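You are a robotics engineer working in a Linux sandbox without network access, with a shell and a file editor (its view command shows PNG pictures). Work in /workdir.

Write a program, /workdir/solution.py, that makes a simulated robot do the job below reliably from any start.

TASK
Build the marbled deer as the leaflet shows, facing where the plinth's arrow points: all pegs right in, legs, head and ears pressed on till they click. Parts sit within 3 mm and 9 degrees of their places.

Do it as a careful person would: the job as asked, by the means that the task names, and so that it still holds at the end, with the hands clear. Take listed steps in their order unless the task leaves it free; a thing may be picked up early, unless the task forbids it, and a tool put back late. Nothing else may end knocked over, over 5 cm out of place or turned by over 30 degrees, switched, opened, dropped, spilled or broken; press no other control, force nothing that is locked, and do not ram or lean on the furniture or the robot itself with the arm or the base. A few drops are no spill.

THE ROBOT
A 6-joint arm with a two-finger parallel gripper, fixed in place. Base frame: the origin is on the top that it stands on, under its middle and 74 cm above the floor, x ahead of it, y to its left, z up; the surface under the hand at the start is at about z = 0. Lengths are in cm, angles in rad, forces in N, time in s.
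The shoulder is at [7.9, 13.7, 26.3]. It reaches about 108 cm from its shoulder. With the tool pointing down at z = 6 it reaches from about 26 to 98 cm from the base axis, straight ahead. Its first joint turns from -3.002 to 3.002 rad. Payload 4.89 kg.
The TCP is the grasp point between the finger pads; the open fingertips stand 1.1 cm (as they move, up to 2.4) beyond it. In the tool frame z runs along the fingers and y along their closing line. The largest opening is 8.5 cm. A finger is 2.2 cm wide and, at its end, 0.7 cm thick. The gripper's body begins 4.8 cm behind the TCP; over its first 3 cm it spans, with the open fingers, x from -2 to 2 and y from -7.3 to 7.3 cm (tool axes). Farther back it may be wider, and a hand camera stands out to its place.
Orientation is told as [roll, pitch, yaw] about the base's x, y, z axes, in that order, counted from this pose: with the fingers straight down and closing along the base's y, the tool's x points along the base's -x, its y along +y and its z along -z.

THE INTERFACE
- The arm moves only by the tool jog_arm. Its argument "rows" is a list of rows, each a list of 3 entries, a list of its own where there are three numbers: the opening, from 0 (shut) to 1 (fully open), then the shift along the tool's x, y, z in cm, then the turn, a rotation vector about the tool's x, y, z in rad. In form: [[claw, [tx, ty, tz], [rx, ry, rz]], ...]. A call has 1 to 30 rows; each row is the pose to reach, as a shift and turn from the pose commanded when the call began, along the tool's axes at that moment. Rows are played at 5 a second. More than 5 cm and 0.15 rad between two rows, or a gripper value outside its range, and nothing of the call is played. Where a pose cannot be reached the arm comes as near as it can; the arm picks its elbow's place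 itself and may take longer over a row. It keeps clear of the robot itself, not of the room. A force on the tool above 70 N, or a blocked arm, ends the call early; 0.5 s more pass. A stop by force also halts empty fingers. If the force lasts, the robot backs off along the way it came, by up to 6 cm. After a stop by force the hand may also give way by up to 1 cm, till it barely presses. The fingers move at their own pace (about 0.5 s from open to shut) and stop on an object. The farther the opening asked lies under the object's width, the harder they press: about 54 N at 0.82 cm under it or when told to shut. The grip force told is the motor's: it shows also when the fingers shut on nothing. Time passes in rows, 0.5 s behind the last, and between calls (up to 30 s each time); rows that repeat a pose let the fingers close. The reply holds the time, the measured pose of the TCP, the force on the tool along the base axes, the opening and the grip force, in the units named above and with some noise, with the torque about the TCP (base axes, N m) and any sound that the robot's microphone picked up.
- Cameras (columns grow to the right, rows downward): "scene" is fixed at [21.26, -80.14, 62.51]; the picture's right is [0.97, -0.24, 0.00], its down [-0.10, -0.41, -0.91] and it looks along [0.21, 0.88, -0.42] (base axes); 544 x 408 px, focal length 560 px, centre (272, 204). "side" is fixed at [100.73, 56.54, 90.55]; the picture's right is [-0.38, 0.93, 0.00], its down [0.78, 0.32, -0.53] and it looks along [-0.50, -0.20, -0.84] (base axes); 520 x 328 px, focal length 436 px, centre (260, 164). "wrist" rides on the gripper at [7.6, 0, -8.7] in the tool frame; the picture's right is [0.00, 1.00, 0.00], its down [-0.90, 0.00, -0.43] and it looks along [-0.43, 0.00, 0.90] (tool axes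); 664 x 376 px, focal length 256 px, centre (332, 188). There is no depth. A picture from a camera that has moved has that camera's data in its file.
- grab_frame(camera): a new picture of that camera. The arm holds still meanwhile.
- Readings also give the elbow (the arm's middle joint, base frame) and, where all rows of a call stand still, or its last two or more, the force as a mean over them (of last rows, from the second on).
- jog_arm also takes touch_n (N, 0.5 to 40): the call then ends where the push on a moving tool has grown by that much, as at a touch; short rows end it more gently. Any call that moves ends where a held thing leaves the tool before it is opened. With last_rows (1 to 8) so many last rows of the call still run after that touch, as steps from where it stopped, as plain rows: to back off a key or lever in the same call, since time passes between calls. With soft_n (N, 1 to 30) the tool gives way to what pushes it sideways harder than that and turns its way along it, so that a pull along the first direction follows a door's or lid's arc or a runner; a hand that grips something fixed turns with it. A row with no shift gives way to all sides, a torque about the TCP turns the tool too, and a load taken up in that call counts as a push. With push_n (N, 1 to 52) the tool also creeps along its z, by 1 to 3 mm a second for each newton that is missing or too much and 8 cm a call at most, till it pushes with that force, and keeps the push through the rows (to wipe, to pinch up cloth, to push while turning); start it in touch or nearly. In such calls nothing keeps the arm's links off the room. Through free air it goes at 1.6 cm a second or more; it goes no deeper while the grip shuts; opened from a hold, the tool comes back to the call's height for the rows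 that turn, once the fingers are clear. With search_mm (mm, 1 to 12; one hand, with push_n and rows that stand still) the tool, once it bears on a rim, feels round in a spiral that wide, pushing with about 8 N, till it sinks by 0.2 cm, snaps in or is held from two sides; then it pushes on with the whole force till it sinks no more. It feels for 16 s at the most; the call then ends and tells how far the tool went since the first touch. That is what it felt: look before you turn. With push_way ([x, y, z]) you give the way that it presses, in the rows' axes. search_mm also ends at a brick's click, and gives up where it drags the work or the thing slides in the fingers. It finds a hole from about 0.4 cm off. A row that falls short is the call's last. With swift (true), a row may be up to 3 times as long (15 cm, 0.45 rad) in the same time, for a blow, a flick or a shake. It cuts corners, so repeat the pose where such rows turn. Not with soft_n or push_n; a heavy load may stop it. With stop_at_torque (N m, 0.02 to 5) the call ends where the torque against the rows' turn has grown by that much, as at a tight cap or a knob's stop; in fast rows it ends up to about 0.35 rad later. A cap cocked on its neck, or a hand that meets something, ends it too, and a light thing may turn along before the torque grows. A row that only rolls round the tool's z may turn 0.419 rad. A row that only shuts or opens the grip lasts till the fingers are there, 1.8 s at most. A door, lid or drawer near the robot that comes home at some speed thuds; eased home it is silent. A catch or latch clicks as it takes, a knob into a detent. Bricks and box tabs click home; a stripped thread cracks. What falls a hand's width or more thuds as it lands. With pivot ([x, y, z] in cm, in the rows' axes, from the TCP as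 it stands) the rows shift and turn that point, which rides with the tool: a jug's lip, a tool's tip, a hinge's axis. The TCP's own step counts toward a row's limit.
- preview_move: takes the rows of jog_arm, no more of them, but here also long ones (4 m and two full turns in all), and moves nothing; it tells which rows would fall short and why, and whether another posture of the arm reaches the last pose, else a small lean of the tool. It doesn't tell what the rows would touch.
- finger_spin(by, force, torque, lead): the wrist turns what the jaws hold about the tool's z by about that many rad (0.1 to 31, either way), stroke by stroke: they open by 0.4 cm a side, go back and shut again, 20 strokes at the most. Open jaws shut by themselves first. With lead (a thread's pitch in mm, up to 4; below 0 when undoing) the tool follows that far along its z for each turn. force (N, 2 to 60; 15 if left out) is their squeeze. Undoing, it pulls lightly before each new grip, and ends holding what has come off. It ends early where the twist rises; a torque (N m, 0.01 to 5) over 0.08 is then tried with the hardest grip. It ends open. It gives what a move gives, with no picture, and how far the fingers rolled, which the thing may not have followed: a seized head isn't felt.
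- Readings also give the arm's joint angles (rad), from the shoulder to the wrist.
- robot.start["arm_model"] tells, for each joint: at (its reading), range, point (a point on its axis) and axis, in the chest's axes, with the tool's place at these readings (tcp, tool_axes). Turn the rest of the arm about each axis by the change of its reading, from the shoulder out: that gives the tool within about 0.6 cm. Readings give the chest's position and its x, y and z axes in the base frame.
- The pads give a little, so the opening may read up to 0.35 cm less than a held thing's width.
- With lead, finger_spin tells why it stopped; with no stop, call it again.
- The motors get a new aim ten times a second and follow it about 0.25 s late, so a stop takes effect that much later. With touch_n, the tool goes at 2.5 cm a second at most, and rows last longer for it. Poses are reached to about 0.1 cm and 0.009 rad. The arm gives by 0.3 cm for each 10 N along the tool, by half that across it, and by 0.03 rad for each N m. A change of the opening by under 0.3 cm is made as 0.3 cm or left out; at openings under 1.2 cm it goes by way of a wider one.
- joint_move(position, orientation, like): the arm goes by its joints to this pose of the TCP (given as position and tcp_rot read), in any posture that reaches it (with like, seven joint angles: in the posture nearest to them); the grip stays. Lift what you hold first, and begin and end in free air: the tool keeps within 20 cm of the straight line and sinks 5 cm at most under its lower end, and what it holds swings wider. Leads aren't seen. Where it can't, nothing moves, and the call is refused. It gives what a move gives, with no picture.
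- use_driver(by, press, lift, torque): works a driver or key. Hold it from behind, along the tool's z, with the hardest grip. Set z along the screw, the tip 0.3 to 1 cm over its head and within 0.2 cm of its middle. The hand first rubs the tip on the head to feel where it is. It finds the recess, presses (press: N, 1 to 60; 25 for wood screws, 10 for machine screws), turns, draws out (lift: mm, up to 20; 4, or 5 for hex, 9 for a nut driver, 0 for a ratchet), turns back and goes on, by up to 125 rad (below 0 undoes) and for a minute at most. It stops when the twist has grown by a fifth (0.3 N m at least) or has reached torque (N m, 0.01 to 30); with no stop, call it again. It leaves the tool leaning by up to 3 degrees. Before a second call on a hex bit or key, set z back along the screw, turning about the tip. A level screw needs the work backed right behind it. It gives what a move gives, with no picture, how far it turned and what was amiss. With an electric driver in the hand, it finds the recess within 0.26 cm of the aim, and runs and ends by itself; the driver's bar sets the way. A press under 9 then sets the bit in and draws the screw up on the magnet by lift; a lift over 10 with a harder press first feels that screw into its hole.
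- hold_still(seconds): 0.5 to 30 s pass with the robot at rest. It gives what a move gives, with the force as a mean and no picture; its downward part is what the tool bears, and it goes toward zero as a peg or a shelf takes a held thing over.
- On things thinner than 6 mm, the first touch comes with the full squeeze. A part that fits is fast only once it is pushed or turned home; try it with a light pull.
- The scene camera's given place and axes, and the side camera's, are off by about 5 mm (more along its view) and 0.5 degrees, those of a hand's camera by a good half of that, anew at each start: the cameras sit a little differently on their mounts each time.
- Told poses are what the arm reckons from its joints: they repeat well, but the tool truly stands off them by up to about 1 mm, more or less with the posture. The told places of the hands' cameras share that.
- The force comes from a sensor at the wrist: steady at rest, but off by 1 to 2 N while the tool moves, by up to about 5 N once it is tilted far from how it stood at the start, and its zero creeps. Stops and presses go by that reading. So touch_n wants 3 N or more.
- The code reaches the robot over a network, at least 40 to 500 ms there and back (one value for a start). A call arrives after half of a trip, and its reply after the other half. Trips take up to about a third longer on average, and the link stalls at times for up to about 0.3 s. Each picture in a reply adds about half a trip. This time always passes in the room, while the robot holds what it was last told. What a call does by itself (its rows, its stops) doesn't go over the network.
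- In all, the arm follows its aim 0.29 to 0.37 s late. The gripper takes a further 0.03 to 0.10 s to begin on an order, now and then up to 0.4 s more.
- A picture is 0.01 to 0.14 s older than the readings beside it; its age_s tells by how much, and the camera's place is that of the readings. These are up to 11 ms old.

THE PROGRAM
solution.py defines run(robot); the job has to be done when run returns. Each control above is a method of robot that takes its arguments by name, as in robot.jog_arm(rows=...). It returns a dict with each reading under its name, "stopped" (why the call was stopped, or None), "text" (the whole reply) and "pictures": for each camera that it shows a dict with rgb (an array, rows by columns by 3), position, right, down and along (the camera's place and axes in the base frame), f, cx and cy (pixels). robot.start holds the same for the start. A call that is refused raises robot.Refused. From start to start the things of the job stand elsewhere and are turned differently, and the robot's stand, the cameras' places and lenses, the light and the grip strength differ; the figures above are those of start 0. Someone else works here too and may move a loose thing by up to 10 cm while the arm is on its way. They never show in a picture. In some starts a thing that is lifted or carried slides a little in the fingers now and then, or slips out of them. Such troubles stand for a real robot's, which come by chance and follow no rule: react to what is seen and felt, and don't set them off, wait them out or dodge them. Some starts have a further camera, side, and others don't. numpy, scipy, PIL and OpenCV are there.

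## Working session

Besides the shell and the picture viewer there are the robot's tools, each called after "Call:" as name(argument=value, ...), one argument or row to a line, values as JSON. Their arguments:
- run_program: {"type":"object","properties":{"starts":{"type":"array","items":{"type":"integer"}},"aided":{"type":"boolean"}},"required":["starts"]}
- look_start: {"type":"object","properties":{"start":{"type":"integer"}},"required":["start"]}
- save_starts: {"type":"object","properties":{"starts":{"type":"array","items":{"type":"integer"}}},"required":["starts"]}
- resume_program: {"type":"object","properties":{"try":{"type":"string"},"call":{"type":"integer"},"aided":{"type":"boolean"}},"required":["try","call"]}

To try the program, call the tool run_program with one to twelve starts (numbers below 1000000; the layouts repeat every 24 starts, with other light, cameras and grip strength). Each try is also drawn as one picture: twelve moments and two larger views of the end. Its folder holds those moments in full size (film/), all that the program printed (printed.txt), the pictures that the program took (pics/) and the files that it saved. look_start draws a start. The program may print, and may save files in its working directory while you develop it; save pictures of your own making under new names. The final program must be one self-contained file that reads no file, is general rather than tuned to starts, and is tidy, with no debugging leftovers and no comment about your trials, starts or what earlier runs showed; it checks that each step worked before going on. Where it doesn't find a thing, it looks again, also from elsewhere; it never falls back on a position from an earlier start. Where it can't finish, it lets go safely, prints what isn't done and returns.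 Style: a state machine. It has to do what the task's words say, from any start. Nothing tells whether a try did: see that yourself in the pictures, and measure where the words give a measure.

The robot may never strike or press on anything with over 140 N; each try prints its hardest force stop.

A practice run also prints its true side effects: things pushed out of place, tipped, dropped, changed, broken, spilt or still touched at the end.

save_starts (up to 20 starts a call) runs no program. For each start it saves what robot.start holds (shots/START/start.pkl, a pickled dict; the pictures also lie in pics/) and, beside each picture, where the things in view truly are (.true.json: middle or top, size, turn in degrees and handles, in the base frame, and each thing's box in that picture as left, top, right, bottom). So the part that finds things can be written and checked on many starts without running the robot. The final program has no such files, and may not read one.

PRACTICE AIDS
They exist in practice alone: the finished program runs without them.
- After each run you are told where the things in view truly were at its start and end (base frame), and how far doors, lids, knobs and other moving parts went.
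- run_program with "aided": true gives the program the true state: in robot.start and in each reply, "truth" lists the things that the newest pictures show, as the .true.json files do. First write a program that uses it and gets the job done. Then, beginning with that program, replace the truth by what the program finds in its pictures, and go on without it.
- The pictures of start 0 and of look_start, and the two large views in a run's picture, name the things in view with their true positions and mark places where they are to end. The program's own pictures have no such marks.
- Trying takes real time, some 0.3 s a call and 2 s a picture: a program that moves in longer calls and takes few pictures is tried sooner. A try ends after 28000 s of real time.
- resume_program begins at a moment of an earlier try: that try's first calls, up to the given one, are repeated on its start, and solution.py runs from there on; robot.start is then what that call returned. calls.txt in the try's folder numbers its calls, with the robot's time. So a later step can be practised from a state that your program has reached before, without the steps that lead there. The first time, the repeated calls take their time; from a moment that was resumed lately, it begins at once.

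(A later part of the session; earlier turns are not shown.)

```bash
cd /workdir; sed -n 1,270p dev/src/l_*.py
```

```text
# ---------------------------------------------------------------- the builder

AS_GRIPPED = np.array([0.025, 0.025, 0.025, 0.03, 0.015, 0.04])
IN_HAND = np.array([0.1, 0.03, 0.1, 0.04, 0.1, 0.08])
SLID_IN_HAND = np.array([0.25, 0.04, 0.25, 0.08, 0.15, 0.08])
FLUSH = np.array([1, 1.6, 1, 0.1, 1, 0.1])
ARM_ERROR = np.array([0.08, 0.08, 0.06, 0.003, 0.003, 0.004])
PLAY_IN_FIT = np.array([0.06, 0.06, 0.05, 0.015, 0.015, 0.03])
LOOSE_IN_FIT = np.array([0.3, 0.3, 0.3, 0.1, 0.1, 0.1])
GIVE, CAUGHT, ENTERED = 0.025, 0.07, 0.22
MOST_TROUBLES, MOST_GRIPS, MOST_EARLY_GRIPS, MOST_PROBES = 14, 18, 5, 18


class Builder(Scout):
    """The state machine: each state does one thing, checks it, and returns the next state."""

    def __init__(self, robot):
        super().__init__(robot)
        self.ready = self.engaged = False
        self.step = self.part = self.grasp = self.gripped = self.seat = self.stop = self.focus = None
        self.options, self.views, self.failed, self.unsure = [], [], [], set()
        self.troubles, self.grips, self.presses = Counter(), Counter(), Counter()
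        self.aims = self.reviews = self.clicks_at_grip = 0

    def run(self, state):
        while state is not None:
            try:
                state = state()
            except Exception as trouble:
                name = self.step.name if self.step else "survey"
                print(f"{name}: {trouble}")
                log("TROUBLE", state.__name__, trouble if isinstance(trouble, Trouble) else _tb.format_exc()[-600:])
                self.troubles[name] += 1
                state = None if state == self.finish else self.recover if self.troubles[name] < MOST_TROUBLES else self.finish
        left = [step.name for step in STEPS if step.name not in self.table.built or step.name in self.unsure]
        print("Not done: " + ", ".join(left) if left else "The deer is built.")

    # ------------------------------------------------------------ states

    def survey(self):
        table = self.table
        views = self.find_fixtures()
        around = self.calibrate(21, [])
        self.focus = table.plinth[:3, 3]
        self.search(views + around, self.focus, 0.45)
        if table.missing(0):
            self.look_again(self.focus, 0.3)
        self.wary = False
        self.calibrate(16, around)
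        self.ready = True
        return self.choose

    def choose(self):
        """Takes up the next step of the leaflet and its part; but first any part that would be hemmed in by its turn."""
        table = self.table
        due = table.due()
        if not due:
            return self.review
        keep(self, due[0].name)
        ahead = itertools.product(reversed(due[1:]), table.things) if len(due) == len(STEPS) else ()
        step, hemmed = next(((step, part) for step, part in ahead if part.kind == step.kind and self.needs_moving(part, step)), (due[0], None))
        if step is not self.step:
            self.step, self.failed = step, []
            log("=====", step.name, "EARLY" if hemmed else "", round(_time.time() - _STATE['t0']))
        if self.grips[step.name] >= MOST_GRIPS:
            return self.finish
        parts = [part for part in table.like(step.kind) if part.kind == step.kind or part.score < 1 or self.troubles[step.name] % 3 == 2]
        if not parts:
            raise Trouble(f"the {step.kind} is not in sight")
        self.part = hemmed or min(parts, key=lambda part: (part.kind != step.kind, part.snags, np.linalg.norm(part.place - table.plinth[:3, 3])))
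        return self.examine

    def examine(self):
        self.focus = self.part.place
        self.views = self.inspect(self.part)
        if self.part.kind != self.step.kind:
            return self.choose
        return self.plan if self.step is self.table.due()[0] else self.forestall

    def forestall(self):
        """Plans to move a part, ahead of its turn, out of where it would be hemmed in."""
        part, step, table = self.part, self.step, self.table
        if not self.needs_moving(part, step):
            return self.choose
        options, solids = self.grasps_to_try(True), table.solids(part) + table.growth(step)
        to_seat = seat_costs(options, table.plinth @ SEATS[step.name], step, solids)
        _, self.stop, self.options = stopover(part, options, pick_costs(options, part.lying, table.solids(part)), to_seat, table.free_spots(part), solids)
        return self.pick if self.options else self.nudge

    def plan(self):
        """Finds a grasp that takes the part straight to its seat, or else to a place to take it anew."""
        part, step, table = self.part, self.step, self.table
        solids = table.solids(part)
        for spare in (False, True):
            options = self.grasps_to_try(spare)
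            to_pick, to_seat = pick_costs(options, part.lying, solids), seat_costs(options, table.seat(step), step, solids)
            self.options, self.stop = ranked(options, own_costs(options) + to_pick + to_seat), None
            direct = self.options[0].cost if self.options else np.inf
            if direct < 5 + part.stopovers:
                return self.pick
        cost, pose, firsts = stopover(part, options, to_pick, to_seat, table.free_spots(part), solids)
        log("stopover", direct, cost, pose is not None and pose[2].round(2))
        if cost + 2 * part.stopovers < direct:
            self.options, self.stop = firsts, pose
        return self.pick if self.options and part.snags < 3 else self.nudge

    def nudge(self):
        """Pushes a part that can't be grasped as it lies to where there is more room."""
        hand, part, table = self.hand, self.part, self.table
        self.grips[self.step.name] += 1
        solids = table.solids(part)
        for pose, shift in itertools.islice(shoves(part, solids, solids + table.growth(self.step), table.plinth[:3, 3]), 6):
            if self.travel(pose @ frame(-Z * 4), SHOVE_WIDTH, [pose, shifted(pose, shift)]):
                break
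        else:
            part.snags, part.at_ease = part.snags + 1, True
            if self.options or self.step is not table.due()[0]:
                return self.pick if self.options else self.choose
            raise Trouble(f"the {part.kind} can be neither grasped nor pushed as it lies")
        log("nudge", shift, lean(pose))
        hand.settle(pose @ frame(-Z * 4))
        self.engaged, start = True, pose[:3, 3]
        if not hand.feel((pose - hand.aim)[:3, 3], 5, 0.25) or apart(hand.pose, pose)[0] < 0.3:
            hand.feel(shift, 8, 0.4)
            part.pose = shifted(part.pose, unit(shift) * max((hand.pose[:3, 3] - start) @ unit(shift) - 1.0, 0))
            hand.move(shifted(hand.aim, -0.3 * unit(shift)))
        self.withdraw()
        part.score, part.snags = 0.0, 0
        return self.examine

    def pick(self):
        hand = self.hand
        self.part.snags += 1
        self.grip(self.part, self.options, self.table.solids(self.part))
        self.table.things.remove(self.part)
        hand.move(shifted(hand.aim, Z * 3), 0.5)
        self.views, self.aims = [self.look()], 0
        self.find_in_hand(self.views[0])
        return self.aim if self.stop is None else self.set_down

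    def set_down(self):
        hand, part = self.hand, self.part
        self.carry_to(shifted(self.stop @ inverse(self.held.pose), Z * 2.5))
        self.find_in_hand(self.look())
        hand.settle(shifted(self.stop @ inverse(self.held.pose), Z * 0.5))
        hand.feel(-Z * 0.7, 3.5, 0.06)
        part.pose, part.score, part.snags, part.stopovers = hand.pose @ self.held.pose, 0.0, 0, part.stopovers + 1
        self.table.things.append(part)
        self.let_go()
        self.failed = []
        return self.examine

    def aim(self):
        """Brings the part before its seat, and measures the part and the seat from there."""
        hand, step, table = self.hand, self.step, self.table
        self.seat = table.seat(step)
        self.carry_to(self.hand_at(step.depth + 2.0))
        views = []
        before = hand.aim
        for pose in self.seat_viewpoints():
            hand.go(straight(hand.aim, before) + straight(before, pose))
            views.append(self.look())
        self.find_in_hand(views[-1])
        self.find_seat(views)
        hand.go(straight(hand.aim, before) + straight(before, self.hand_at(step.depth + 2.0)))
        hand.settle(self.hand_at(step.depth + 0.5))
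        views.append(self.look())
        self.find_in_hand(views[-1])
        self.find_seat(views)
        if clearance(self.hand_at(0), hand_balls(hand.width), table.solids())[0] < -0.25:
            raise Trouble(f"the {step.kind} sits so in the fingers that they would be in the way")
        return self.insert

    def insert(self):
        """Feels for the socket, where it was seen and then round about, and works the part in where it catches."""
        hand, step = self.hand, self.step
        hand.settle(self.hand_at(step.depth + 0.35))
        rim = self.slide_in()
        shifts, deepest, wiggles = self.probes(rim - step.depth), self.short_of(), self.wiggles()
        for _ in range(MOST_PROBES):
            if self.is_in(rim):
                break
            hand.move(self.drawn_back(hand.aim, rim + 0.3), 0.3)
            pose = wiggles.pop(0) if wiggles and deepest < rim - CAUGHT else shifted(self.hand_at(0), shifts.pop(0))
            log("probe", twist(self.seat, self.drawn_back(pose, 0) @ self.held.pose).round(2))
            hand.settle(self.drawn_back(pose, rim + 0.3))
            self.slide_in(rim)
            rim = max(rim, self.short_of())
            if self.short_of() < deepest - CAUGHT:
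                deepest, wiggles = self.short_of(), self.wiggles()
        if not self.is_in(rim):
            self.aims += 1
            hand.move(self.drawn_back(hand.aim, step.depth + 2.0), 0.3)
            if self.aims < 2:
                return self.aim
            raise Trouble(f"the {step.name} does not go in")
        self.unsure.add(step.name)
        self.table.built[step.name] = self.table.built[step.onto] @ step.seat
        return self.push_home

    def push_home(self):
        """Presses a part that clicks until it does, and lets go."""
        hand, step = self.hand, self.step
        before = self.clicks_at_grip
        for force in (20, 30, 38, 45, 52) if step.clicks else ():
            if hand.clicks == before:
                hand.push(self.way(), force, 12)
                log("push", force, self.short_of())
        if hand.clicks > before or not step.clicks:
            self.unsure.discard(step.name)
        self.let_go()
        return self.check

    def check(self):
        """Measures how the part sits."""
        step, table = self.step, self.table
        place, views = carry(table.seat(step), SHAPES[step.kind].middle), [self.look()]
        screens = table.surroundings() + table.deer_solids(step.name)
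        for slant in (0.5, 0.6, 0.3):
            views.append(self.look_at(place, 14 + SHAPES[step.kind].radius, views, slant, screens))
            result = self.measure(step, views)
            if result.score > SURE and self.sits_well(step, result):
                break
        return self.settle_up(step, result) or self.choose

    def press(self):
        """Takes hold of a part that is not right in, and pushes it home."""
        step, table = self.step, self.table
        self.presses[step.name] += 1
        self.seat = table.seat(step)
        part, solids = Thing(step.kind, table.plinth @ table.built[step.name]), table.surroundings() + table.deer_solids(step.name)
        options = grasps(step.kind)
        costs = own_costs(options) + sum(seat_costs(options, pose, step, solids, False) for pose in (part.pose, self.seat))
        self.grip(part, ranked(options, costs), solids)
        self.slide_in(step.depth)
        return self.push_home

    def review(self):
        """Looks at the deer from all sides, and goes back to any part that has shifted."""
        table, views = self.table, []
        self.reviews += 1
        for side in np.arange(4) * np.pi / 2 + np.pi / 4:
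            towards = table.plinth[:3, :3] @ turn(Z * side) @ unit([1, 0, -0.6])
            with contextlib.suppress(NoWay):
                views.append(self.look_at(carry(table.plinth, 13 * Z), 25, views, 0.7, table.surroundings(), towards))
        for step in STEPS:
            if self.reviews < 4 and not step.clicks and all(other.onto != step.name for other in STEPS):
                result = self.measure(step, views)
                state = self.settle_up(step, result) if result.seen > 60 else None
                if state:
                    self.step = step
                    return state
        return self.finish

    def recover(self):
        """Frees the hand after a trouble, and finds out how things lie now."""
        hand, table = self.hand, self.table
        if not self.ready:
            table.things = []
            return self.survey
        if self.grasp is not None:
            self.failed.append(self.grasp)
        if self.held is not None and hand.holds and self.step.name not in table.built:
            self.lay_aside()
        if self.held is not None:
            self.focus = hand.pose[:3, 3]
        if self.grasp is not None:
            self.let_go()
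        if self.engaged:
            self.withdraw()
```

```bash
cd /workdir; sed -n 271,520p dev/src/l_*.py
```

```text
        self.look_again(self.focus, 0.45 if self.troubles[self.step.name] < 3 else 0.3)
        return self.check if self.step.name in table.built and self.step.name in self.unsure else self.choose

    def finish(self):
        """Leaves the hand empty, open and clear."""
        if self.held is not None and self.hand.holds:
            with contextlib.suppress(Trouble):
                self.lay_aside()
        if self.grasp is not None:
            self.let_go()
        self.rise(38)

    # ------------------------------------------------------------ holding a part

    def needs_moving(self, part, step):
        """Whether a part would be hard to pick up at its step, and harder than it is now."""
        table, options = self.table, grasps(part.kind)
        if part.at_ease or self.grips[step.name] + self.troubles[step.name] >= MOST_EARLY_GRIPS:
            return False
        then = (own_costs(options) + pick_costs(options, part.lying, table.foreseen(step, part))).min()
        part.at_ease = then < SPARE or then < (own_costs(options) + pick_costs(options, part.lying, table.solids(part))).min() + 1.5
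        log("at ease", part.kind, then, part.at_ease) if then > 2 else None
        return not part.at_ease

    def grasps_to_try(self, spare):
        """The part's grasps, with or without the spare ones; those like one that has failed cost more."""
        return [grasp._replace(cost=grasp.cost + 1.5 * sum(likeness_of(grasp, other) for other in self.failed))
                for grasp in grasps(self.part.kind) if spare or grasp.cost < SPARE]

    def grip(self, part, options, screens):
        """Closes the fingers on a part, with the first of these grasps that the hand can get to."""
        hand = self.hand
        self.grips[self.step.name] += 1
        for grasp in options[:12]:
            opening = min(grasp.width + PICK_PLAY, FULL_WIDTH)
            if self.travel(part.pose @ grasp.hand @ frame(-Z * 4), opening, [part.pose @ grasp.hand]):
                break
        else:
            self.failed += options[:12:4]
            raise NoWay(f"there is no way to the {part.kind}")
        log("grasp", round(grasp.cost, 1), "width", grasp.width, "line", grasp.hand[:3, 1].round(1), "along", grasp.hand[:3, 2].round(1), "lean", lean(hand.aim))
        view = self.look()
        result = fit(part.shape, part.pose, [view], [0.1, 0.1, 0.02, 0.01, 0.01, 0.02], NEAR, screens)
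        log("before grip", result.score, result.seen, twist(part.pose, result.pose)[:3])
        snap("pregrasp", [(view, part.shape, result.pose, screens)])
        if result.score < 0.4 and result.seen > 20:
            raise Trouble(f"the {part.kind} is no longer where it was")
        part.pose = result.pose
        goal = part.pose @ grasp.hand
        hand.settle(goal @ frame(-Z * 4))
        self.grasp = grasp
        low = tip_height(goal, grasp.width) < 0.25
        goal = shifted(goal, Z * (0.25 - tip_height(goal, grasp.width)) * low)
        if hand.feel((goal - hand.aim)[:3, 3], 6, 0.25) and apart(hand.pose, goal)[0] > 0.2:
            raise Trouble(f"the fingers met something on their way round the {part.kind}")
        if low:
            hand.touch_down(grasp.width)
        self.clicks_at_grip = hand.clicks
        hand.set_opening(grasp.width - 1.0, gently=True)
        log("gripped", hand.width - grasp.width)
        if not -0.45 < hand.width - grasp.width < 0.25:
            raise Trouble(f"the fingers did not close on the {part.kind} as they should")
        inside = inverse(hand.pose) @ part.pose
        squaring = np.cross(inside[:3, :3] @ grasp.hand[:3, 1], Y) * grasp.flush
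        self.gripped = frame(carry(inside, grasp.centre) * [1, 0, 1], turn(squaring) @ inside[:3, :3]) @ frame(-grasp.centre)
        self.held = Thing(part.kind, self.gripped)

    def find_in_hand(self, view):
        """Measures how the part sits in the fingers: much as it was gripped, unless it is seen to have slid."""
        held, pivot = self.held, self.grasp.centre
        deer = self.table.deer([name for name in self.table.built if name != self.step.name]).moved(self.table.plinth)
        views, place = [view.bare.behind(deer.moved(inverse(view.holder)).solids)], carry(self.gripped, pivot)
        if not self.hand.holds:
            raise Trouble(f"the {held.kind} is no longer in the fingers")

        def slide(result):
            return apart(self.gripped @ frame(pivot), result.pose @ frame(pivot))

        def evidence(result):
            return (result.score - 0.45) * result.seen / max(best.seen, 1) - np.dot(slide(result), [0.08, 0.15])

        hold = FLUSH if self.grasp.flush else 1
        best = fit(held.shape, self.gripped, views, AS_GRIPPED * hold, NEAR + FINE, pivot=pivot)
        slid = fit(held.shape, best.pose, views, IN_HAND * hold, NEAR + FINE, prior=self.gripped, pivot=pivot)
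        if slid.score < 0.85 or self.aims:
            starts = [frame(place + (x, 0, z), Y * angle) @ frame(-place) @ self.gripped
                      for x, z, angle in itertools.product((-0.4, 0, 0.4), (-0.4, 0, 0.4), (-0.4, -0.2, 0, 0.2, 0.4))]
            far = max((fit(held.shape, start, views, SLID_IN_HAND * hold, (5,) + NEAR, pivot=pivot) for start in starts), key=evidence)
            slid = far if evidence(far) > evidence(slid) + (0.03 if self.aims else 0.1) else slid
        shift, angle = slide(best)
        log("in hand", best.score, slid.score, evidence(slid) - evidence(best), *[np.r_[carry(T, pivot) - carry(self.gripped, pivot), Rotation.from_matrix(T[:3, :3] @ self.gripped[:3, :3].T).as_rotvec()].round(2) for T in (best.pose, slid.pose)])
        if evidence(slid) > evidence(best) + (-0.03 if shift > 0.13 or angle > 0.1 else 0.03 if self.aims else 0.09):
            log("SLID")
            best, self.gripped = slid, slid.pose
        snap("inhand", [(views[-1], held.shape, best.pose)])
        if best.score < DOUBTFUL - 0.1:
            raise Trouble(f"the {held.kind} can't be made out in the fingers")
        held.pose = best.pose

    def carry_to(self, pose):
        if not self.travel(pose):
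            raise NoWay(f"there is no way to carry the {self.held.kind}")

    def lay_aside(self):
        """Lowers what the fingers hold onto a free place on the table."""
        hand = self.hand
        height = 2.5 + 2 * self.held.shape.radius
        poses = [upright(frame(spot, turn(Z * yaw) @ hand.aim[:3, :3]), height) for spot in self.table.free_spots() for yaw in (0, 1.6, -1.6)]
        if not any(self.travel(pose) for pose in poses):
            raise NoWay(f"there is no place to lay the {self.held.kind} aside")
        hand.feel(Z * (tip_reach(hand.width) + 0.2 - height), 4, 0.2)

    def let_go(self):
        hand = self.hand
        hand.set_opening(max(min(self.grasp.width + RELEASE_PLAY, FULL_WIDTH), hand.opening), gently=True)
        self.held = self.grasp = None
        self.withdraw()

    def withdraw(self):
        self.engaged = False
        self.hand.move(self.hand.aim @ frame(-Z * 4), 0.6)

    # ------------------------------------------------------------ fitting a part

    def way(self):
        return self.seat[:3, :3] @ self.step.way

    def hand_at(self, out):
        """The hand's pose with the held part so far out from its seat."""
        return shifted(self.seat, -self.way() * out) @ inverse(self.held.pose)

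    def short_of(self):
        """How far the held part still is from its seat."""
        return (self.hand_at(0) - self.hand.pose)[:3, 3] @ self.way()

    def is_in(self, rim):
        """Whether the held part is so far past the socket's rim that only a push is wanting."""
        return self.short_of() < (rim - ENTERED if self.step.clicks else self.step.depth / 2)

    def drawn_back(self, pose, out):
        """A pose of the hand, shifted along the way until the held part is so far out from its seat."""
        return shifted(pose, self.way() * ((self.hand_at(out) - pose)[:3, 3] @ self.way()))

    def seat_viewpoints(self):
        """Two poses a little to the sides of the hand's, from which the most shows of the deer round the seat."""
        table, here, view = self.table, self.hand.aim, self.views[-1]
        sides = [sign * here[:3, axis] for axis in (0, 1) for sign in (-1, 1)]
        poses = [shifted(here, side * far + Z * up) for side in sides for far in (3, 5.5) for up in (0.5, 3)]
        gaps = [clearance(straight(here, pose, 1.0), self.balls(), table.solids()).min() for pose in poses]
        poses = [pose for pose, gap in zip(poses, gaps) if gap > min(0.6, max(gaps) - 0.1)]
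        middle, shown = carry(inverse(table.plinth) @ self.seat, self.held.shape.middle), []
        for pose in poses:
            edges = outline(table.deer(), table.plinth, view.moved(pose @ inverse(view.holder)), table.surroundings())
            shown.append(np.exp(-np.linalg.norm(edges.points - middle, axis=1) / 3).sum() + 1)
        first = poses[np.argmax(shown)]
        return first, poses[np.argmax([count * apart(pose, first)[0] for pose, count in zip(poses, shown)])]

    def find_deer(self, views, without=None, screens=()):
        """The plinth's pose as the arm reckons it in these views."""
        table = self.table
        shape = table.deer([name for name in table.built if name != without])
        return fit(shape, table.plinth, views, ARM_ERROR, NEAR, table.surroundings() + list(screens), slack=0.07)

    def find_seat(self, views):
        table, step = self.table, self.step
        whole = self.find_deer(views)
        log("deer", whole.score, whole.seen, twist(table.plinth, whole.pose))
        if whole.score < DOUBTFUL:
            raise Trouble("the deer is not as it should be")
        onto = whole.pose @ table.built[step.onto]
        if step.onto != "plinth":
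            others = table.deer([name for name in table.built if name != step.onto]).moved(whole.pose).solids
            onto = fit(SHAPES[KINDS[step.onto]], onto, views, PLAY_IN_FIT, FINE, table.surroundings() + others).pose
        snap("seat", [(v, SHAPES[KINDS[step.onto]], onto, table.deer_solids(step.onto)) for v in views[-1:]])
        self.seat = onto @ step.seat

    def probes(self, early):
        """Shifts at which to feel for a socket whose rim was met that early, likeliest first: a picture tells least along its line of sight."""
        hand, way = self.hand, self.way()
        sight = hand.pose[:3, :3] @ unit(self.held.place - hand.camera.mount[:3, 3])
        doubt = np.linalg.inv(0.08 ** 2 * np.eye(3) + 0.15 ** 2 * np.outer(sight, sight))
        across = self.seat[:3, :3].T[np.abs(self.step.way) < 0.5]
        shifts = [0.16 * np.array(cell) @ across for cell in itertools.product(range(-3, 4), repeat=2) if any(cell)]
        return sorted(shifts, key=lambda shift: (way * early - shift) @ doubt @ (way * early - shift))

    def wiggles(self):
        """The hand's pose, turned a little about the peg or shifted a little across it."""
        step, part = self.step, self.hand.pose @ self.held.pose
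        turns = [frame(step.peg, step.way * angle) @ frame(-step.peg) for angle in (0.04, -0.04, 0.08, -0.08)]
        shifts = [frame(side * axis) for axis in np.eye(3)[np.abs(step.way) < 0.5] for side in (0.1, -0.1)]
        return [part @ move @ inverse(self.held.pose) for move in turns[:2] + shifts + turns[2:]]

    def slide_in(self, rim=None):
        """Feels the held part along its way, harder while it seems to go in; returns how far from the seat the socket's rim lies."""
        hand, step, way = self.hand, self.step, self.way()
        free, near = hand.rest(), 0.35 if step.clicks else 0.12
        for force in (4, 7, 10, 13) if way[2] < -0.5 else (3.5, 5, 6.5, 8):
            hand.feel(way * max((self.hand_at(-0.25) - hand.aim)[:3, 3] @ way, 0.1), force, 0.08)
            felt, short = hand.rest() - free, self.short_of()
            rim = rim or max(short, step.depth - 0.1)
            log("touch", force, short, felt @ self.seat[:3, :3])
            if short < near or hand.clicks > self.clicks_at_grip or force > 4 and short > rim - 0.05:
                break
            aside = felt - way * (felt @ way)
            hand.move(shifted(hand.aim, np.clip(GIVE * aside, -0.1, 0.1)))
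        return rim

    def measure(self, step, views):
        """How a built part sits: its pose in the plinth's axes."""
        table, shape = self.table, SHAPES[step.kind]
        whole = self.find_deer(views, step.name, shape.moved(table.seat(step)).solids)
        seat = whole.pose @ table.built[step.onto] @ step.seat
        screens = table.surroundings() + table.deer([name for name in table.built if name != step.name]).moved(whole.pose).solids
        best = fit(shape, seat, views, PLAY_IN_FIT if step.clicks and step.name not in self.unsure else LOOSE_IN_FIT, NEAR + FINE, screens)
        for out in (0.5, 1.0, 1.5) if best.score < SURE else ():
            other = fit(shape, seat @ frame(-step.way * out), views, 2 * LOOSE_IN_FIT, WIDE, screens)
            best = other if other.score > best.score + 0.1 else best
        log("CHECK", step.name, best.score, best.seen, twist(seat, best.pose), "deer", whole.score)
        snap("check", [(v, shape, best.pose, screens) for v in views[-2:]])
        return best._replace(pose=inverse(whole.pose) @ best.pose)

    def sits_well(self, step, result):
        middle = frame(SHAPES[step.kind].middle)
        off = twist(self.table.built[step.onto] @ step.seat @ middle, result.pose @ middle)
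        return -off[:3] @ step.way < 0.2 or step.clicks and step.name not in self.unsure

    def settle_up(self, step, result):
        """Notes how a part was found to sit; returns the state that puts it right, if it needs that."""
        table = self.table
        if result.score < DOUBTFUL - 0.1 and (step.name in self.unsure or not step.clicks):
            del table.built[step.name]
            self.step, self.focus = step, table.plinth[:3, 3]
            raise Trouble(f"the {step.name} is not in its place")
        if result.score > DOUBTFUL:
            table.built[step.name] = result.pose
        if not self.sits_well(step, result):
            self.unsure.add(step.name)
        return self.press if step.name in self.unsure and self.presses[step.name] < 3 else None


def run(robot):
    builder = Builder(robot)
    builder.run(builder.survey)
```

```bash
cd /workdir; cat dev/src/b_*.py dev/src/g_*.py
```

```text
# ---------------------------------------------------------------- the parts
# Each is modelled as it stands in the deer: z up, its front toward -y.

def side_socket(size, middle, level, half, way):
    """The mouth of a level socket in a blob of this size (a, b, c, power) whose middle is at that height."""
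    a, b, c, power = size
    across, deep = (a, b) if way[1] else (b, a)
    points = []
    for u, v in half * np.array([(1, -1), (1, 0), (1, 1), (0, 1), (-1, 1), (-1, 0), (-1, -1), (0, -1)]):
        full = (1 - abs((level + v - middle) / c) ** power) ** (2 / power)
        points.append(way * deep * np.sqrt(full - (u / across) ** 2) + np.cross(Z, way) * u + Z * (level + v))
    return Mark(points, way, "hole")


def soft_cylinder(radius, low, high, colour, edge=0.06):
    small = radius - edge
    return lathe([(small, small, low), (radius, radius, low + edge), (radius, radius, high - edge), (small, small, high)], colour, 24)


def plinth_shape():
    disc = lathe([(6.49, 6.49, 0), (6.49, 6.49, 1.26), (6.11, 6.11, 1.64)], "black", 64)
    pegs = [peg(0.45, 1.56, "black", root=0).at((side * 2.1, 0, 1.64)) for side in (-1, 1)]
    return Shape([disc] + pegs, [Mark([[0, -5.94, 1.66], [1.34, -3.98, 1.66], [-1.34, -3.98, 1.66]], Z, "pink")])


def leg_shape():
    shin = blob(1.816, 2.024, 2.885, "blue", 4.09, -0.713, 0.809, rims=(0, -1)).at((0, 0, 2.057))
    pin = lathe([(0.505, 0.505, 4.37), (0.505, 0.505, 5.665), (0.405, 0.405, 5.765)], "white", 20)
    toes = [blob(0.761, 1.017, 0.833, "black", 3.18, -0.712, n=24).at((side * 0.689, -1.948, 0.6)) for side in (-1, 1)]
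    return Shape([shin, pin] + toes, [Mark(square(0.458), -Z, "hole")])


def body_shape():
    size, middle = (4.105, 2.817, 4.028, 2.79), 2.88
    belly = ring(1.516, 1.258, 0, 16)
    belly = np.c_[belly[:, 0], -size[1] * np.sqrt(1 - (belly[:, 0] / size[0]) ** 2 - np.abs(belly[:, 1] / size[2]) ** size[3]), belly[:, 1] + middle]
    trunk = blob(*size[:3], "pink", size[3], -middle / size[2], n=48).at((0, 0, middle))
    sockets = [side_socket(size, middle, 2.2, 0.458, Y)] + [side_socket(size, middle, 4.293, 0.458, way) for way in (X, -X)]
    return Shape([trunk, peg(0.605, 2.565, "white").at((0, 0, 6.6))], sockets + [Mark(belly, -Y, "white")])


def head_shape():
    size, middle = (4.517, 2.912, 3.541, 2.754), 3.144
    solids = [blob(*size[:3], "pink", size[3], -middle / size[2], n=48).at((0, 0, middle))]
    marks = [side_socket(size, middle, 2.552, 0.456, -Y)]
    for side in (-1, 1):
        for x, z in ((3.21, 6.518), (1.254, 6.773)):
            solids.append(soft_cylinder(0.848, z - 1.8, z, "pink", 0.09).at((side * x, 0, 0)))
            marks.append(Mark(square(0.36, z) + side * x * X, Z, "hole"))
        solids.append(blob(0.353, 0.256, 0.472, "black", n=16).at((side * 1.903, -2.565, 4.266)))
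    return Shape(solids, marks)


def arm_shape():
    return Shape([blob(1.162, 1.312, 2.511, "blue", 2.872).at((0, 0, 2.765)),
                  peg(0.458, 1.58, "white").at((-1.1, 0, 3.974), -Y * np.pi / 2),
                  blob(0.899, 1.059, 0.8, "black", 2.99, -0.864, n=24).at((0, 0, 0.691))])


def muzzle_shape():
    return Shape([blob(1.822, 1.126, 1.366, "white", 2.79, -0.858).at((0, 0, 1.172)),
                  peg(0.46, 1.623, "white").at((0, 1.0, 1.15), -X * np.pi / 2),
                  blob(0.633, 0.355, 0.494, "black", n=24).at((0, -1.012, 1.557))])


def tail_shape():
    return Shape([blob(1.116, 1.27, 1.148, "white", 2.5, -0.699).at((0, 0, 0.802)),
                  peg(0.46, 1.66, "white").at((0, -1.1, 0.985), X * np.pi / 2)])


def collar_shape():
    lens = lathe([(radius, radius, z) for radius, z in ((2.1, 0), (2.49, 0.19), (2.49, 0.66), (1.8, 0.79), (0.8, 0.89))], "teal", 48)
    disc = Solid(lens.points, "teal", lines=rim(ring(2.49, 2.49, 0.66, 48), Z))
    bell = blob(0.568, 0.568, 0.568, "gold", low=-0.95, n=24).at((0, -2.906, 0.547))
    return Shape([disc, bell], [Mark(square(0.615, 0.89), Z, "gap"), Mark(square(0.615), -Z, "gap")])


def leaf_frame(side):
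    return frame((side * 1.188, 0, 1.73), side * 0.728 * Y)


def ear_shape(side):
    leaf = leaf_frame(side)
    patch = ring(0.533, 1.295, 0, 16)
    return Shape([blob(1.057, 0.611, 2.003, "blue").moved(leaf), peg(0.358, 1.14, "white", root=0).at(axes=X * np.pi),
                  soft_cylinder(0.664, 0, 0.667, "blue"), blob(0.599, 0.211, 1.342, "white", n=24).at((0, -0.426, 0.111)).moved(leaf)],
                 [Mark(np.c_[patch[:, 0], np.full(16, -0.5), patch[:, 1] + 0.262], -Y, "white").moved(leaf)])


def ear_hull(side):
    """An ear as it meets the table and the pads: its leaf has eight sides."""
    up = np.linspace(-np.pi / 2, np.pi / 2, 9)
    leaf = lathe(np.c_[1.057 * np.cos(up), 0.611 * np.cos(up), 2.003 * np.sin(up)], "blue", 8)
    return Shape([leaf.moved(leaf_frame(side))] + ear_shape(side).solids[1:3])


def antler_shape():
    rods = [((0, 0.55), (0, 2.949), 0.469), ((0, 2.949), (1.218, 5.642), 0.475),
            ((0.061, 3.377), (2.013, 4.128), 0.394), ((0.637, 4.031), (-0.277, 5.636), 0.398)]
    solids = [rod((a[0], 0, a[1]), (b[0], 0, b[1]), radius, "gold") for a, b, radius in rods]
    return Shape([solids[0], peg(0.35, 1.14, "gold", root=0).at(axes=X * np.pi), soft_cylinder(0.669, 0, 0.46, "gold", 0.02)] + solids[1:])


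def block_shape():
    rails = [Solid(box((-12, front, 0), (12, back, top), "wood").points, "wood", BOX_FACES,
                   rim(np.array([[12, front, top], [12, back, top], [-12, back, top], [-12, front, top]]), Z))
             for front, back, top in ((-5.19, -1.19, 2.36), (1.32, 5.32, 1.96))]
    return Shape(rails + [box((-12, -1.5, 0), (12, 1.6, 0.4), "wood")], [Mark(ring(1.372, 1.372, 2.36, 24) + (side * 6, -3.19, 0), Z, "hole") for side in (-1, 1)])


def leaflet_shape():
    profile = [(-9.84, 0), (5.3, 26.1), (5.6, 25.9), (-9.3, 0)]
    faces = np.r_[BOX_FACES, [unit([0, -1, 0.58]), unit([0, 1, -0.58])]]
    return Shape([Solid([(x, y, z) for x in (-21, 21) for y, z in profile], "white", faces)])


SHAPES = {"plinth": plinth_shape(), "leg": leg_shape(), "body": body_shape(), "head": head_shape(), "arm": arm_shape(),
          "muzzle": muzzle_shape(), "tail": tail_shape(), "collar": collar_shape(), "left ear": ear_shape(1),
          "right ear": ear_shape(-1), "antler": antler_shape(), "block": block_shape(), "leaflet": leaflet_shape()}
HULLS = {**SHAPES, "left ear": ear_hull(1), "right ear": ear_hull(-1)}

# A step puts a part of that kind at its seat on the part of an earlier step. It goes in along way, on a line
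# through peg (both in the part's axes), for depth cm from where peg and socket meet; some parts click at the end.
Step = namedtuple("Step", "name kind onto seat way depth clicks peg", defaults=[0 * Z])
HALF_TURN = Z * np.pi
STEPS = [
    Step("left leg", "leg", "plinth", frame((2.1, 0, 1.64)), -Z, 1.56, True),
    Step("right leg", "leg", "plinth", frame((-2.1, 0, 1.64)), -Z, 1.56, True),
    Step("body", "body", "plinth", frame((0, 0, 6.03)), -Z, 1.39, False),
    Step("left arm", "arm", "body", frame((5.15, 0, 0.317)), -X, 1.55, False, 3.974 * Z),
    Step("right arm", "arm", "body", frame((-5.15, 0, 0.317), HALF_TURN), -X, 1.55, False, 3.974 * Z),
    Step("tail", "tail", "body", frame((0, 4.0, 1.217)), -Y, 1.55, False, 0.985 * Z),
    Step("collar", "collar", "body", frame((0, 0, 6.65)), -Z, 2.5, False),
    Step("head", "head", "body", frame((0, 0, 7.5)), -Z, 1.65, True),
    Step("left ear", "left ear", "head", frame((3.21, 0, 6.518)), -Z, 1.14, True),
    Step("right ear", "right ear", "head", frame((-3.21, 0, 6.518)), -Z, 1.14, True),
    Step("left antler", "antler", "head", frame((1.254, 0, 6.773)), -Z, 1.14, False),
    Step("right antler", "antler", "head", frame((-1.254, 0, 6.773), HALF_TURN), -Z, 1.14, False),
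    Step("muzzle", "muzzle", "head", frame((0, -4.08, 1.4)), Y, 1.45, False, 1.15 * Z),
]
# ---------------------------------------------------------------- grasps

# hand: the hand's pose in the part's axes; width: the part's width between the pads; centre: the point between them;
# flush: whether the pads lie on flat faces
Grasp = namedtuple("Grasp", "hand width centre flush cost")
PICK_PLAY, RELEASE_PLAY, SHOVE_WIDTH = 1.2, 0.8, 0.8
MOST_LEAN = 1.05
SPARE = 4.0


def pinches(kind):
    """The ways to pinch a part: a point in the pinched solid (None for the whole part), the closing line, and a cost."""
    def fan(point, axis, angles, cost):
        return [(point, turn(axis * np.radians(a)) @ (Y if axis is X else X), cost) for a in angles]

    if kind == "leg":
        return [((0, 0, 2.7), Y, 0), ((0, 0, 2.4), X, 0.5), (None, Z, SPARE)] + fan((0, 0, 2.7), Z, (30, 60, 120, 150), 2)
    if kind == "body":
        return [((0, 0, 8.3), X, 0), ((0, 0, 8.3), Y, 1.5), ((0, 0, 3.2), Y, 2.5)] + fan((0, 0, 3.2), X, (-25, 25), SPARE)
    if kind == "head":
        return [((0, 0, 3.4), Y, 0), (None, Z, SPARE)] + fan((0, 0, 3.2), X, (20, 45, 60, 75, 105, 120, 135, 160), SPARE)
    if kind == "arm":
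        return ([((0, 0, 3.6), Y, 0), ((0, 0, 2.8), Y, 1), (None, Z, SPARE)] + fan((0, 0, 2.8), Z, (70, 110), 2)
                + fan((0, 0, 2.1), Z, (0, 20, 40, 140, 160), SPARE) + fan((-2.0, 0, 3.97), X, (0, 90), SPARE))
    if kind in ("muzzle", "tail"):
        middle, on_peg = ((0, 0, 1.2), (0, 2.0, 1.17)) if kind == "muzzle" else ((0, 0, 0.9), (0, -2.1, 0.97))
        return [(middle, X, 0), (middle, Z, 1), (None, Y, SPARE)] + fan(middle, Y, (25, 50, 130, 155), SPARE) + fan(on_peg, Y, (0, 90), SPARE)
    if kind == "collar":
        return [((0, 0, 0.43), X, 0), (None, Y, SPARE)] + fan((0, 0, 0.43), Z, (25, 50, 130, 155), 0.5) + [((x, 1.2, 0.43), Z, SPARE) for x in (-1.3, 1.3)]
    if kind == "antler":
        return ([((0.55, 0, 4.5), Y, 0), ((1.0, 0, 5.15), turn(Y * 0.43) @ X, 2)] + fan((0, 0, 1.9), Z, (0, 90), 1) + fan((0, 0, 1.9), Z, (25, 155), 2)
                + fan(None, Y, (0, 105), SPARE) + fan((0, 0, -0.6), Z, (0, 90), SPARE))
    side = 1 if kind == "left ear" else -1
    middle, leaf = carry(leaf_frame(side), (0, 0, 0.1)), leaf_frame(side)[:3, :3]
    return ([(middle, Y, 0), (None, unit([side * 0.57, 0, 1]), SPARE)] + fan((0, 0, -0.6), Z, (0, 90), SPARE)
            + [(middle, leaf @ turn(Z * roll) @ X, 0.3 + abs(roll)) for roll in (0, -0.12, 0.12, -0.23, 0.23)]
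            + [(middle, leaf @ turn(Z * roll) @ X, SPARE) for roll in (-1.34, 1.34)])


@lru_cache(None)
def grasps(kind):
    """Every grasp of a part in which only the pads touch it, and do so well within their faces."""
    shape, found = HULLS[kind], []
    for centre, line, cost in pinches(kind):
        points = shape.points if centre is None else min(shape.solids, key=lambda solid: solid.gap(np.array(centre))).points
        ends = [points[side * points @ line > (side * points @ line).max() - 0.003] for side in (-1, 1)]
        contacts = np.array([end.mean(0) if centre is None else np.clip(centre, end.min(0), end.max(0)) for end in ends])
        width, centre = np.ptp(points @ line), contacts.mean(0)
        flush = all(len(end) == 4 and np.median(np.ptp(end, axis=0)) > 0.6 for end in ends)
        cost += 20 * max(0.99 - unit(contacts[1] - contacts[0]) @ line, 0)
        first = Z if abs(line[2]) < 0.5 else Y
        first = unit(first - line * (first @ line))
        hands, costs = [], []
        for angle, sign in itertools.product(np.radians(np.arange(0, 360, 10)), (1, -1)):
            z = turn(line * angle) @ first
            x = np.cross(sign * line, z)
            for depth, aside in itertools.product((0.2, 0.32, 0.44, 0.56, 0.8, 1.2), (0, -0.4, 0.4, -0.65, 0.65, -0.85, 0.85)):
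                tip = centre + z * depth + x * aside
                margins = np.array([((tip - contacts) @ z).min(), 1.1 - np.abs((tip - contacts) @ x).max()])
                if margins.min() > 0.12:
                    hands.append(frame(tip - z * tip_reach(width), np.c_[x, sign * line, z]))
                    costs.append(cost + [6, 3] @ ramp(margins, 0.4, 0.0) ** 2 + 0.8 * (1.2 - depth) ** 2 + 1.8 * aside ** 2)
        if hands:
            pad, rest = (ball_gaps(placed_balls(np.array(hands), balls), balls[:, 3], shape.solids, -np.inf, 0.2) for balls in finger_balls(round(width + 0.1, 1)))
            found += [Grasp(hands[i], width, centre, flush, costs[i]) for i in np.flatnonzero((pad > -0.06) & (rest > 0.1))]
    return found


def lean(poses):
    return np.arccos(np.clip(-poses[..., 2, 2], -1, 1))


def least_clearance(poses, moves, balls, solids, needed):
    """The least clearance of each pose over the moves; a pose is dropped once it has less than needed."""
    gap = np.full(len(poses), np.inf)
    for move in moves:
        some = np.flatnonzero(gap >= needed)
        if len(some):
            gap[some] = np.minimum(gap[some], clearance(move(poses[some]), balls, solids, -0.5))
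    return gap


def backed_off(distance):
    return lambda poses: poses @ frame(-Z * distance)


def offset_by(shift):
    return lambda poses: frame(shift) @ poses


def grasp_costs(options, part_pose, solids, play, moves, most_lean):
    """What it costs to hold a part at that pose with each grasp, having opened by play; inf where it can't be."""
    hands = part_pose @ np.array([g.hand for g in options])
    widths = np.round([g.width for g in options], 1)
    gap = np.full(len(options), -1.0)
    for width in set(widths):
        some = np.flatnonzero((widths == width) & (lean(hands) < most_lean) & (tip_height(hands, width) > -0.02))
        opened = min(width + play, FULL_WIDTH)
        shut = least_clearance(hands[some], [backed_off(0)] + moves, hand_balls(width), solids, 0.08)
        gap[some] = shut
        some = some[shut >= 0.08]
        gap[some] = np.minimum(gap[some], least_clearance(hands[some], map(backed_off, (0, 1.2, 2.5, 4)), hand_balls(opened), solids, 0.08))
    q = np.nan_to_num(joints(hands))
    strain = 2 * ramp(q[:, 2], 0.6, 0.2) + ramp(np.abs(q[:, 4] - np.pi / 2), 0.9, 1.25) + ramp(np.abs(q[:, 5]), 2.8, 3.0)
    return np.where(gap >= 0.08, 1.2 * lean(hands) ** 2 + 1.5 * ramp(gap, 0.5, 0.0) ** 2 + strain, np.inf)


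def pick_costs(options, pose, solids):
    return grasp_costs(options, pose, solids, PICK_PLAY, [offset_by(Z * 1.5), offset_by(Z * 3)], MOST_LEAN)


def seat_costs(options, pose, step, solids, coming_in=True):
    moves = [offset_by(-pose[:3, :3] @ step.way * (step.depth + more)) for more in (0, 2)]
    return grasp_costs(options, pose, solids, RELEASE_PLAY if coming_in else PICK_PLAY, moves * coming_in, 1.65)


def ranked(options, costs, most=None):
    """The grasps that can be, cheapest first, with their costs; of like grasps only the best."""
    best = {}
    for i in np.argsort(costs)[:np.isfinite(costs).sum()]:
        best.setdefault(options[i].hand[:3, :3].round(2).tobytes(), options[i]._replace(cost=costs[i]))
    return list(best.values())[:most]


def likeness_of(one, other):
    """2 for much the same grasp, 1 for another one along the same line, else 0."""
    axes = (one.hand[:3, :3] * other.hand[:3, :3]).sum(0)
    return (abs(axes[1]) > 0.95) * (1 + (axes[2] > 0.97))


def own_costs(options):
    return np.array([grasp.cost for grasp in options])


def overhang(options, kind, downs):
    """For each grasp and each way down in the part's axes: the hand's lean, and how far it reaches below the part."""
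    hands, widths = np.array([g.hand for g in options]), np.array([g.width for g in options])
    lowest = np.zeros((len(options), len(downs)))
    for width in set(widths):
        shut, opened = hand_balls(width), hand_balls(min(width + PICK_PLAY, FULL_WIDTH))
        balls = np.r_[shut[shut[:, 3] < 0.1], opened[opened[:, 3] > 0.4] + [0, 0, 0, 0.1]]
        lowest[widths == width] = [(carry(hand, balls[:, :3]) @ downs.T + balls[:, 3:]).max(0) for hand in hands[widths == width]]
    return np.arccos(np.clip(hands[:, :3, 2] @ downs.T, -1, 1)), lowest - (HULLS[kind].points @ downs.T).max(0)


def releases(options, kind):
    """For each grasp and each rest: what it costs to let the part go so that it comes to that rest, and the way down in which to."""
    rests, ends = settling(kind)
    leans, below = overhang(options, kind, DOWNS)
    safety = np.where(ends[:, None] != ends, BETWEEN, np.pi).min(1)
    costs = 1.2 * leans ** 2 + 2.5 * BETWEEN[np.arange(len(ends)), np.take(rests, ends)] + 6 * ramp(safety, 0.4, 0.1) + 4 * np.maximum(below, 0)
    costs[(leans > MOST_LEAN - 0.01) | (below > 0.8)] = np.inf
    costs = np.stack([np.where(ends == rest, costs, np.inf) for rest in range(len(rests))], 1)
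    return costs.min(2), costs.argmin(2)


def onward_costs(options, kind, to_seat):
    """For each rest: the cost of getting the part from there to its seat, and the grasps that do it in one go."""
    leans, below = overhang(options, kind, DOWNS[settling(kind)[0]])
    picks = np.where((leans < MOST_LEAN) & (below < 0.02), own_costs(options)[:, None] + 1.2 * leans ** 2, np.inf).T
    costs, hops = (picks + to_seat).min(1), np.full((len(picks), len(picks)), np.inf)
    for rest, pick in enumerate(picks):
        firsts = ranked(options, pick, 150)
        if firsts:
            hops[rest] = 3 + (own_costs(firsts)[:, None] + releases(firsts, kind)[0]).min(0)
    for _ in range(3):
        costs = np.minimum(costs, (hops + costs).min(1))
    return costs, [ranked(options, np.where(np.isfinite(pick), pick + to_seat, np.inf), 25) for pick in picks]


def stopover(part, options, to_pick, to_seat, spots, solids):
    """Where to set a part down for a new grasp: the cost, that pose, and the grasps that take it there."""
    kind, best = part.kind, (np.inf, None, [])
    firsts = ranked(options, own_costs(options) + to_pick, 200)
    if not firsts:
        return best
    onward, seconds = onward_costs(options, kind, to_seat)
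    costs, downs = releases(firsts, kind)
    totals = own_costs(firsts)[:, None] + costs + onward
    for rest in np.argsort(totals.min(0))[:3]:
        for first in np.argsort(totals[:, rest])[:12:4]:
            if totals[first, rest] >= best[0]:
                continue
            down, now = DOWNS[downs[first, rest]], -part.pose[2, :3]
            down = now if down @ now > 0.95 and underside(kind, part.pose) < 0.25 else down
            release = on_table(kind, levelled(down), max(overhang([firsts[first]], kind, down[None])[1].max(), 0))
            rested = on_table(kind, levelled(release[:3, :3] @ DOWNS[settling(kind)[0][rest]]) @ release[:3, :3])
            for spot, yaw in itertools.product(spots, np.radians(np.arange(0, 360, 45))):
                place = frame(spot, Z * yaw)
                there = own_costs(firsts) + pick_costs(firsts, place @ release, solids)
                total = totals[first, rest] + there[first] - firsts[first].cost
                if total < best[0]:
                    total += min(pick_costs(seconds[rest], place @ rested, solids).min(), 4) if seconds[rest] else 0
                    best = min(best, (total, place @ release, ranked(firsts, there)), key=lambda plan: plan[0])
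    return best


def roominess(place, width, solids):
    """The share of a choice of ways in which the hand, opened to that width, can come at a place."""
    turns = [turn(Z * yaw) @ turn(0.5 * tilt) @ HAND_DOWN for yaw in np.arange(8) * np.pi / 4 for tilt in (0 * X, X, -X, Y, -Y)]
    hands = np.array([frame(place - R[:, 2] * tip_reach(width), R) for R in turns])
    return np.mean(clearance(hands, hand_balls(width), solids, -5) > 0.2)


def shoves(part, solids, later, home):
    """Ways to push a part to where it has more room among the later solids, best first: the hand's pose behind it, and the shift."""
    points = carry(part.pose, np.concatenate([solid.points[::1 + len(solid.points) // 60] for solid in part.shape.solids]))
    level, bulk = max(underside(part.kind, part.pose), 0), part.solids[0].middle
    near = [solid for solid in solids + STAND if solid.gap(bulk) < 30 and solid.points[:, 2].max() > level + 0.5]

    def room(where):
        return min([solid.gap(where).min() for solid in near], default=np.inf)

    plans, least = [], min(room(points), 0.1) - 0.12
    for way in turn(np.radians(np.arange(0, 360, 10))[:, None] * Z) @ X:
        free = list(itertools.takewhile(lambda length: room(points + way * length) > least, range(1, 14)))
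        for length in free[2::2]:
            end = bulk + way * length
            worth = 0.5 * min(room(points + way * length), 3) + 5 * roominess(end * [1, 1, 0] + Z, min(1.6 * part.shape.radius, 8), later)
            plans.append((0.08 * length + 0.02 * np.linalg.norm(end - home) - worth, way, length))
    for _, way, length in sorted(plans, key=lambda plan: plan[0]):
        across, hands, costs = np.cross(Z, way), [], []
        behind = bulk + way * (((points - bulk) @ way).min() - 2.1)
        for x, pitch, roll in itertools.product((way, -way, across, -across), np.linspace(-0.6, 0.6, 5), np.linspace(-0.6, 0.6, 7)):
            R = turn(way * roll) @ turn(across * pitch) @ np.c_[x, np.cross(x, Z), -Z]
            T = frame(behind - R[:, 2] * tip_reach(SHOVE_WIDTH), R)
            for aside in np.linspace(-1, 1, 5):
                hands.append(shifted(T, across * aside + Z * (level + 0.15 - tip_height(T, SHOVE_WIDTH))))
                costs.append(abs(pitch) + 2 * abs(roll) + abs(aside) + 0.5 * abs(x @ across))
        hands, shift, balls = np.array(hands), way * (length + 1.0), hand_balls(SHOVE_WIDTH)
        gaps = least_clearance(hands, map(backed_off, (0, 2, 4)), balls, solids + part.solids, 0.1)
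        gaps = np.minimum(gaps, least_clearance(hands, [offset_by(shift * share) for share in np.linspace(1, 0, 2 * length + 2)], balls, solids, 0.1))
        if gaps.max() >= 0.1:
            yield hands[np.argmin(np.where(gaps >= 0.1, costs + 2 * ramp(gaps, 0.6, 0.1), np.inf))], shift
```

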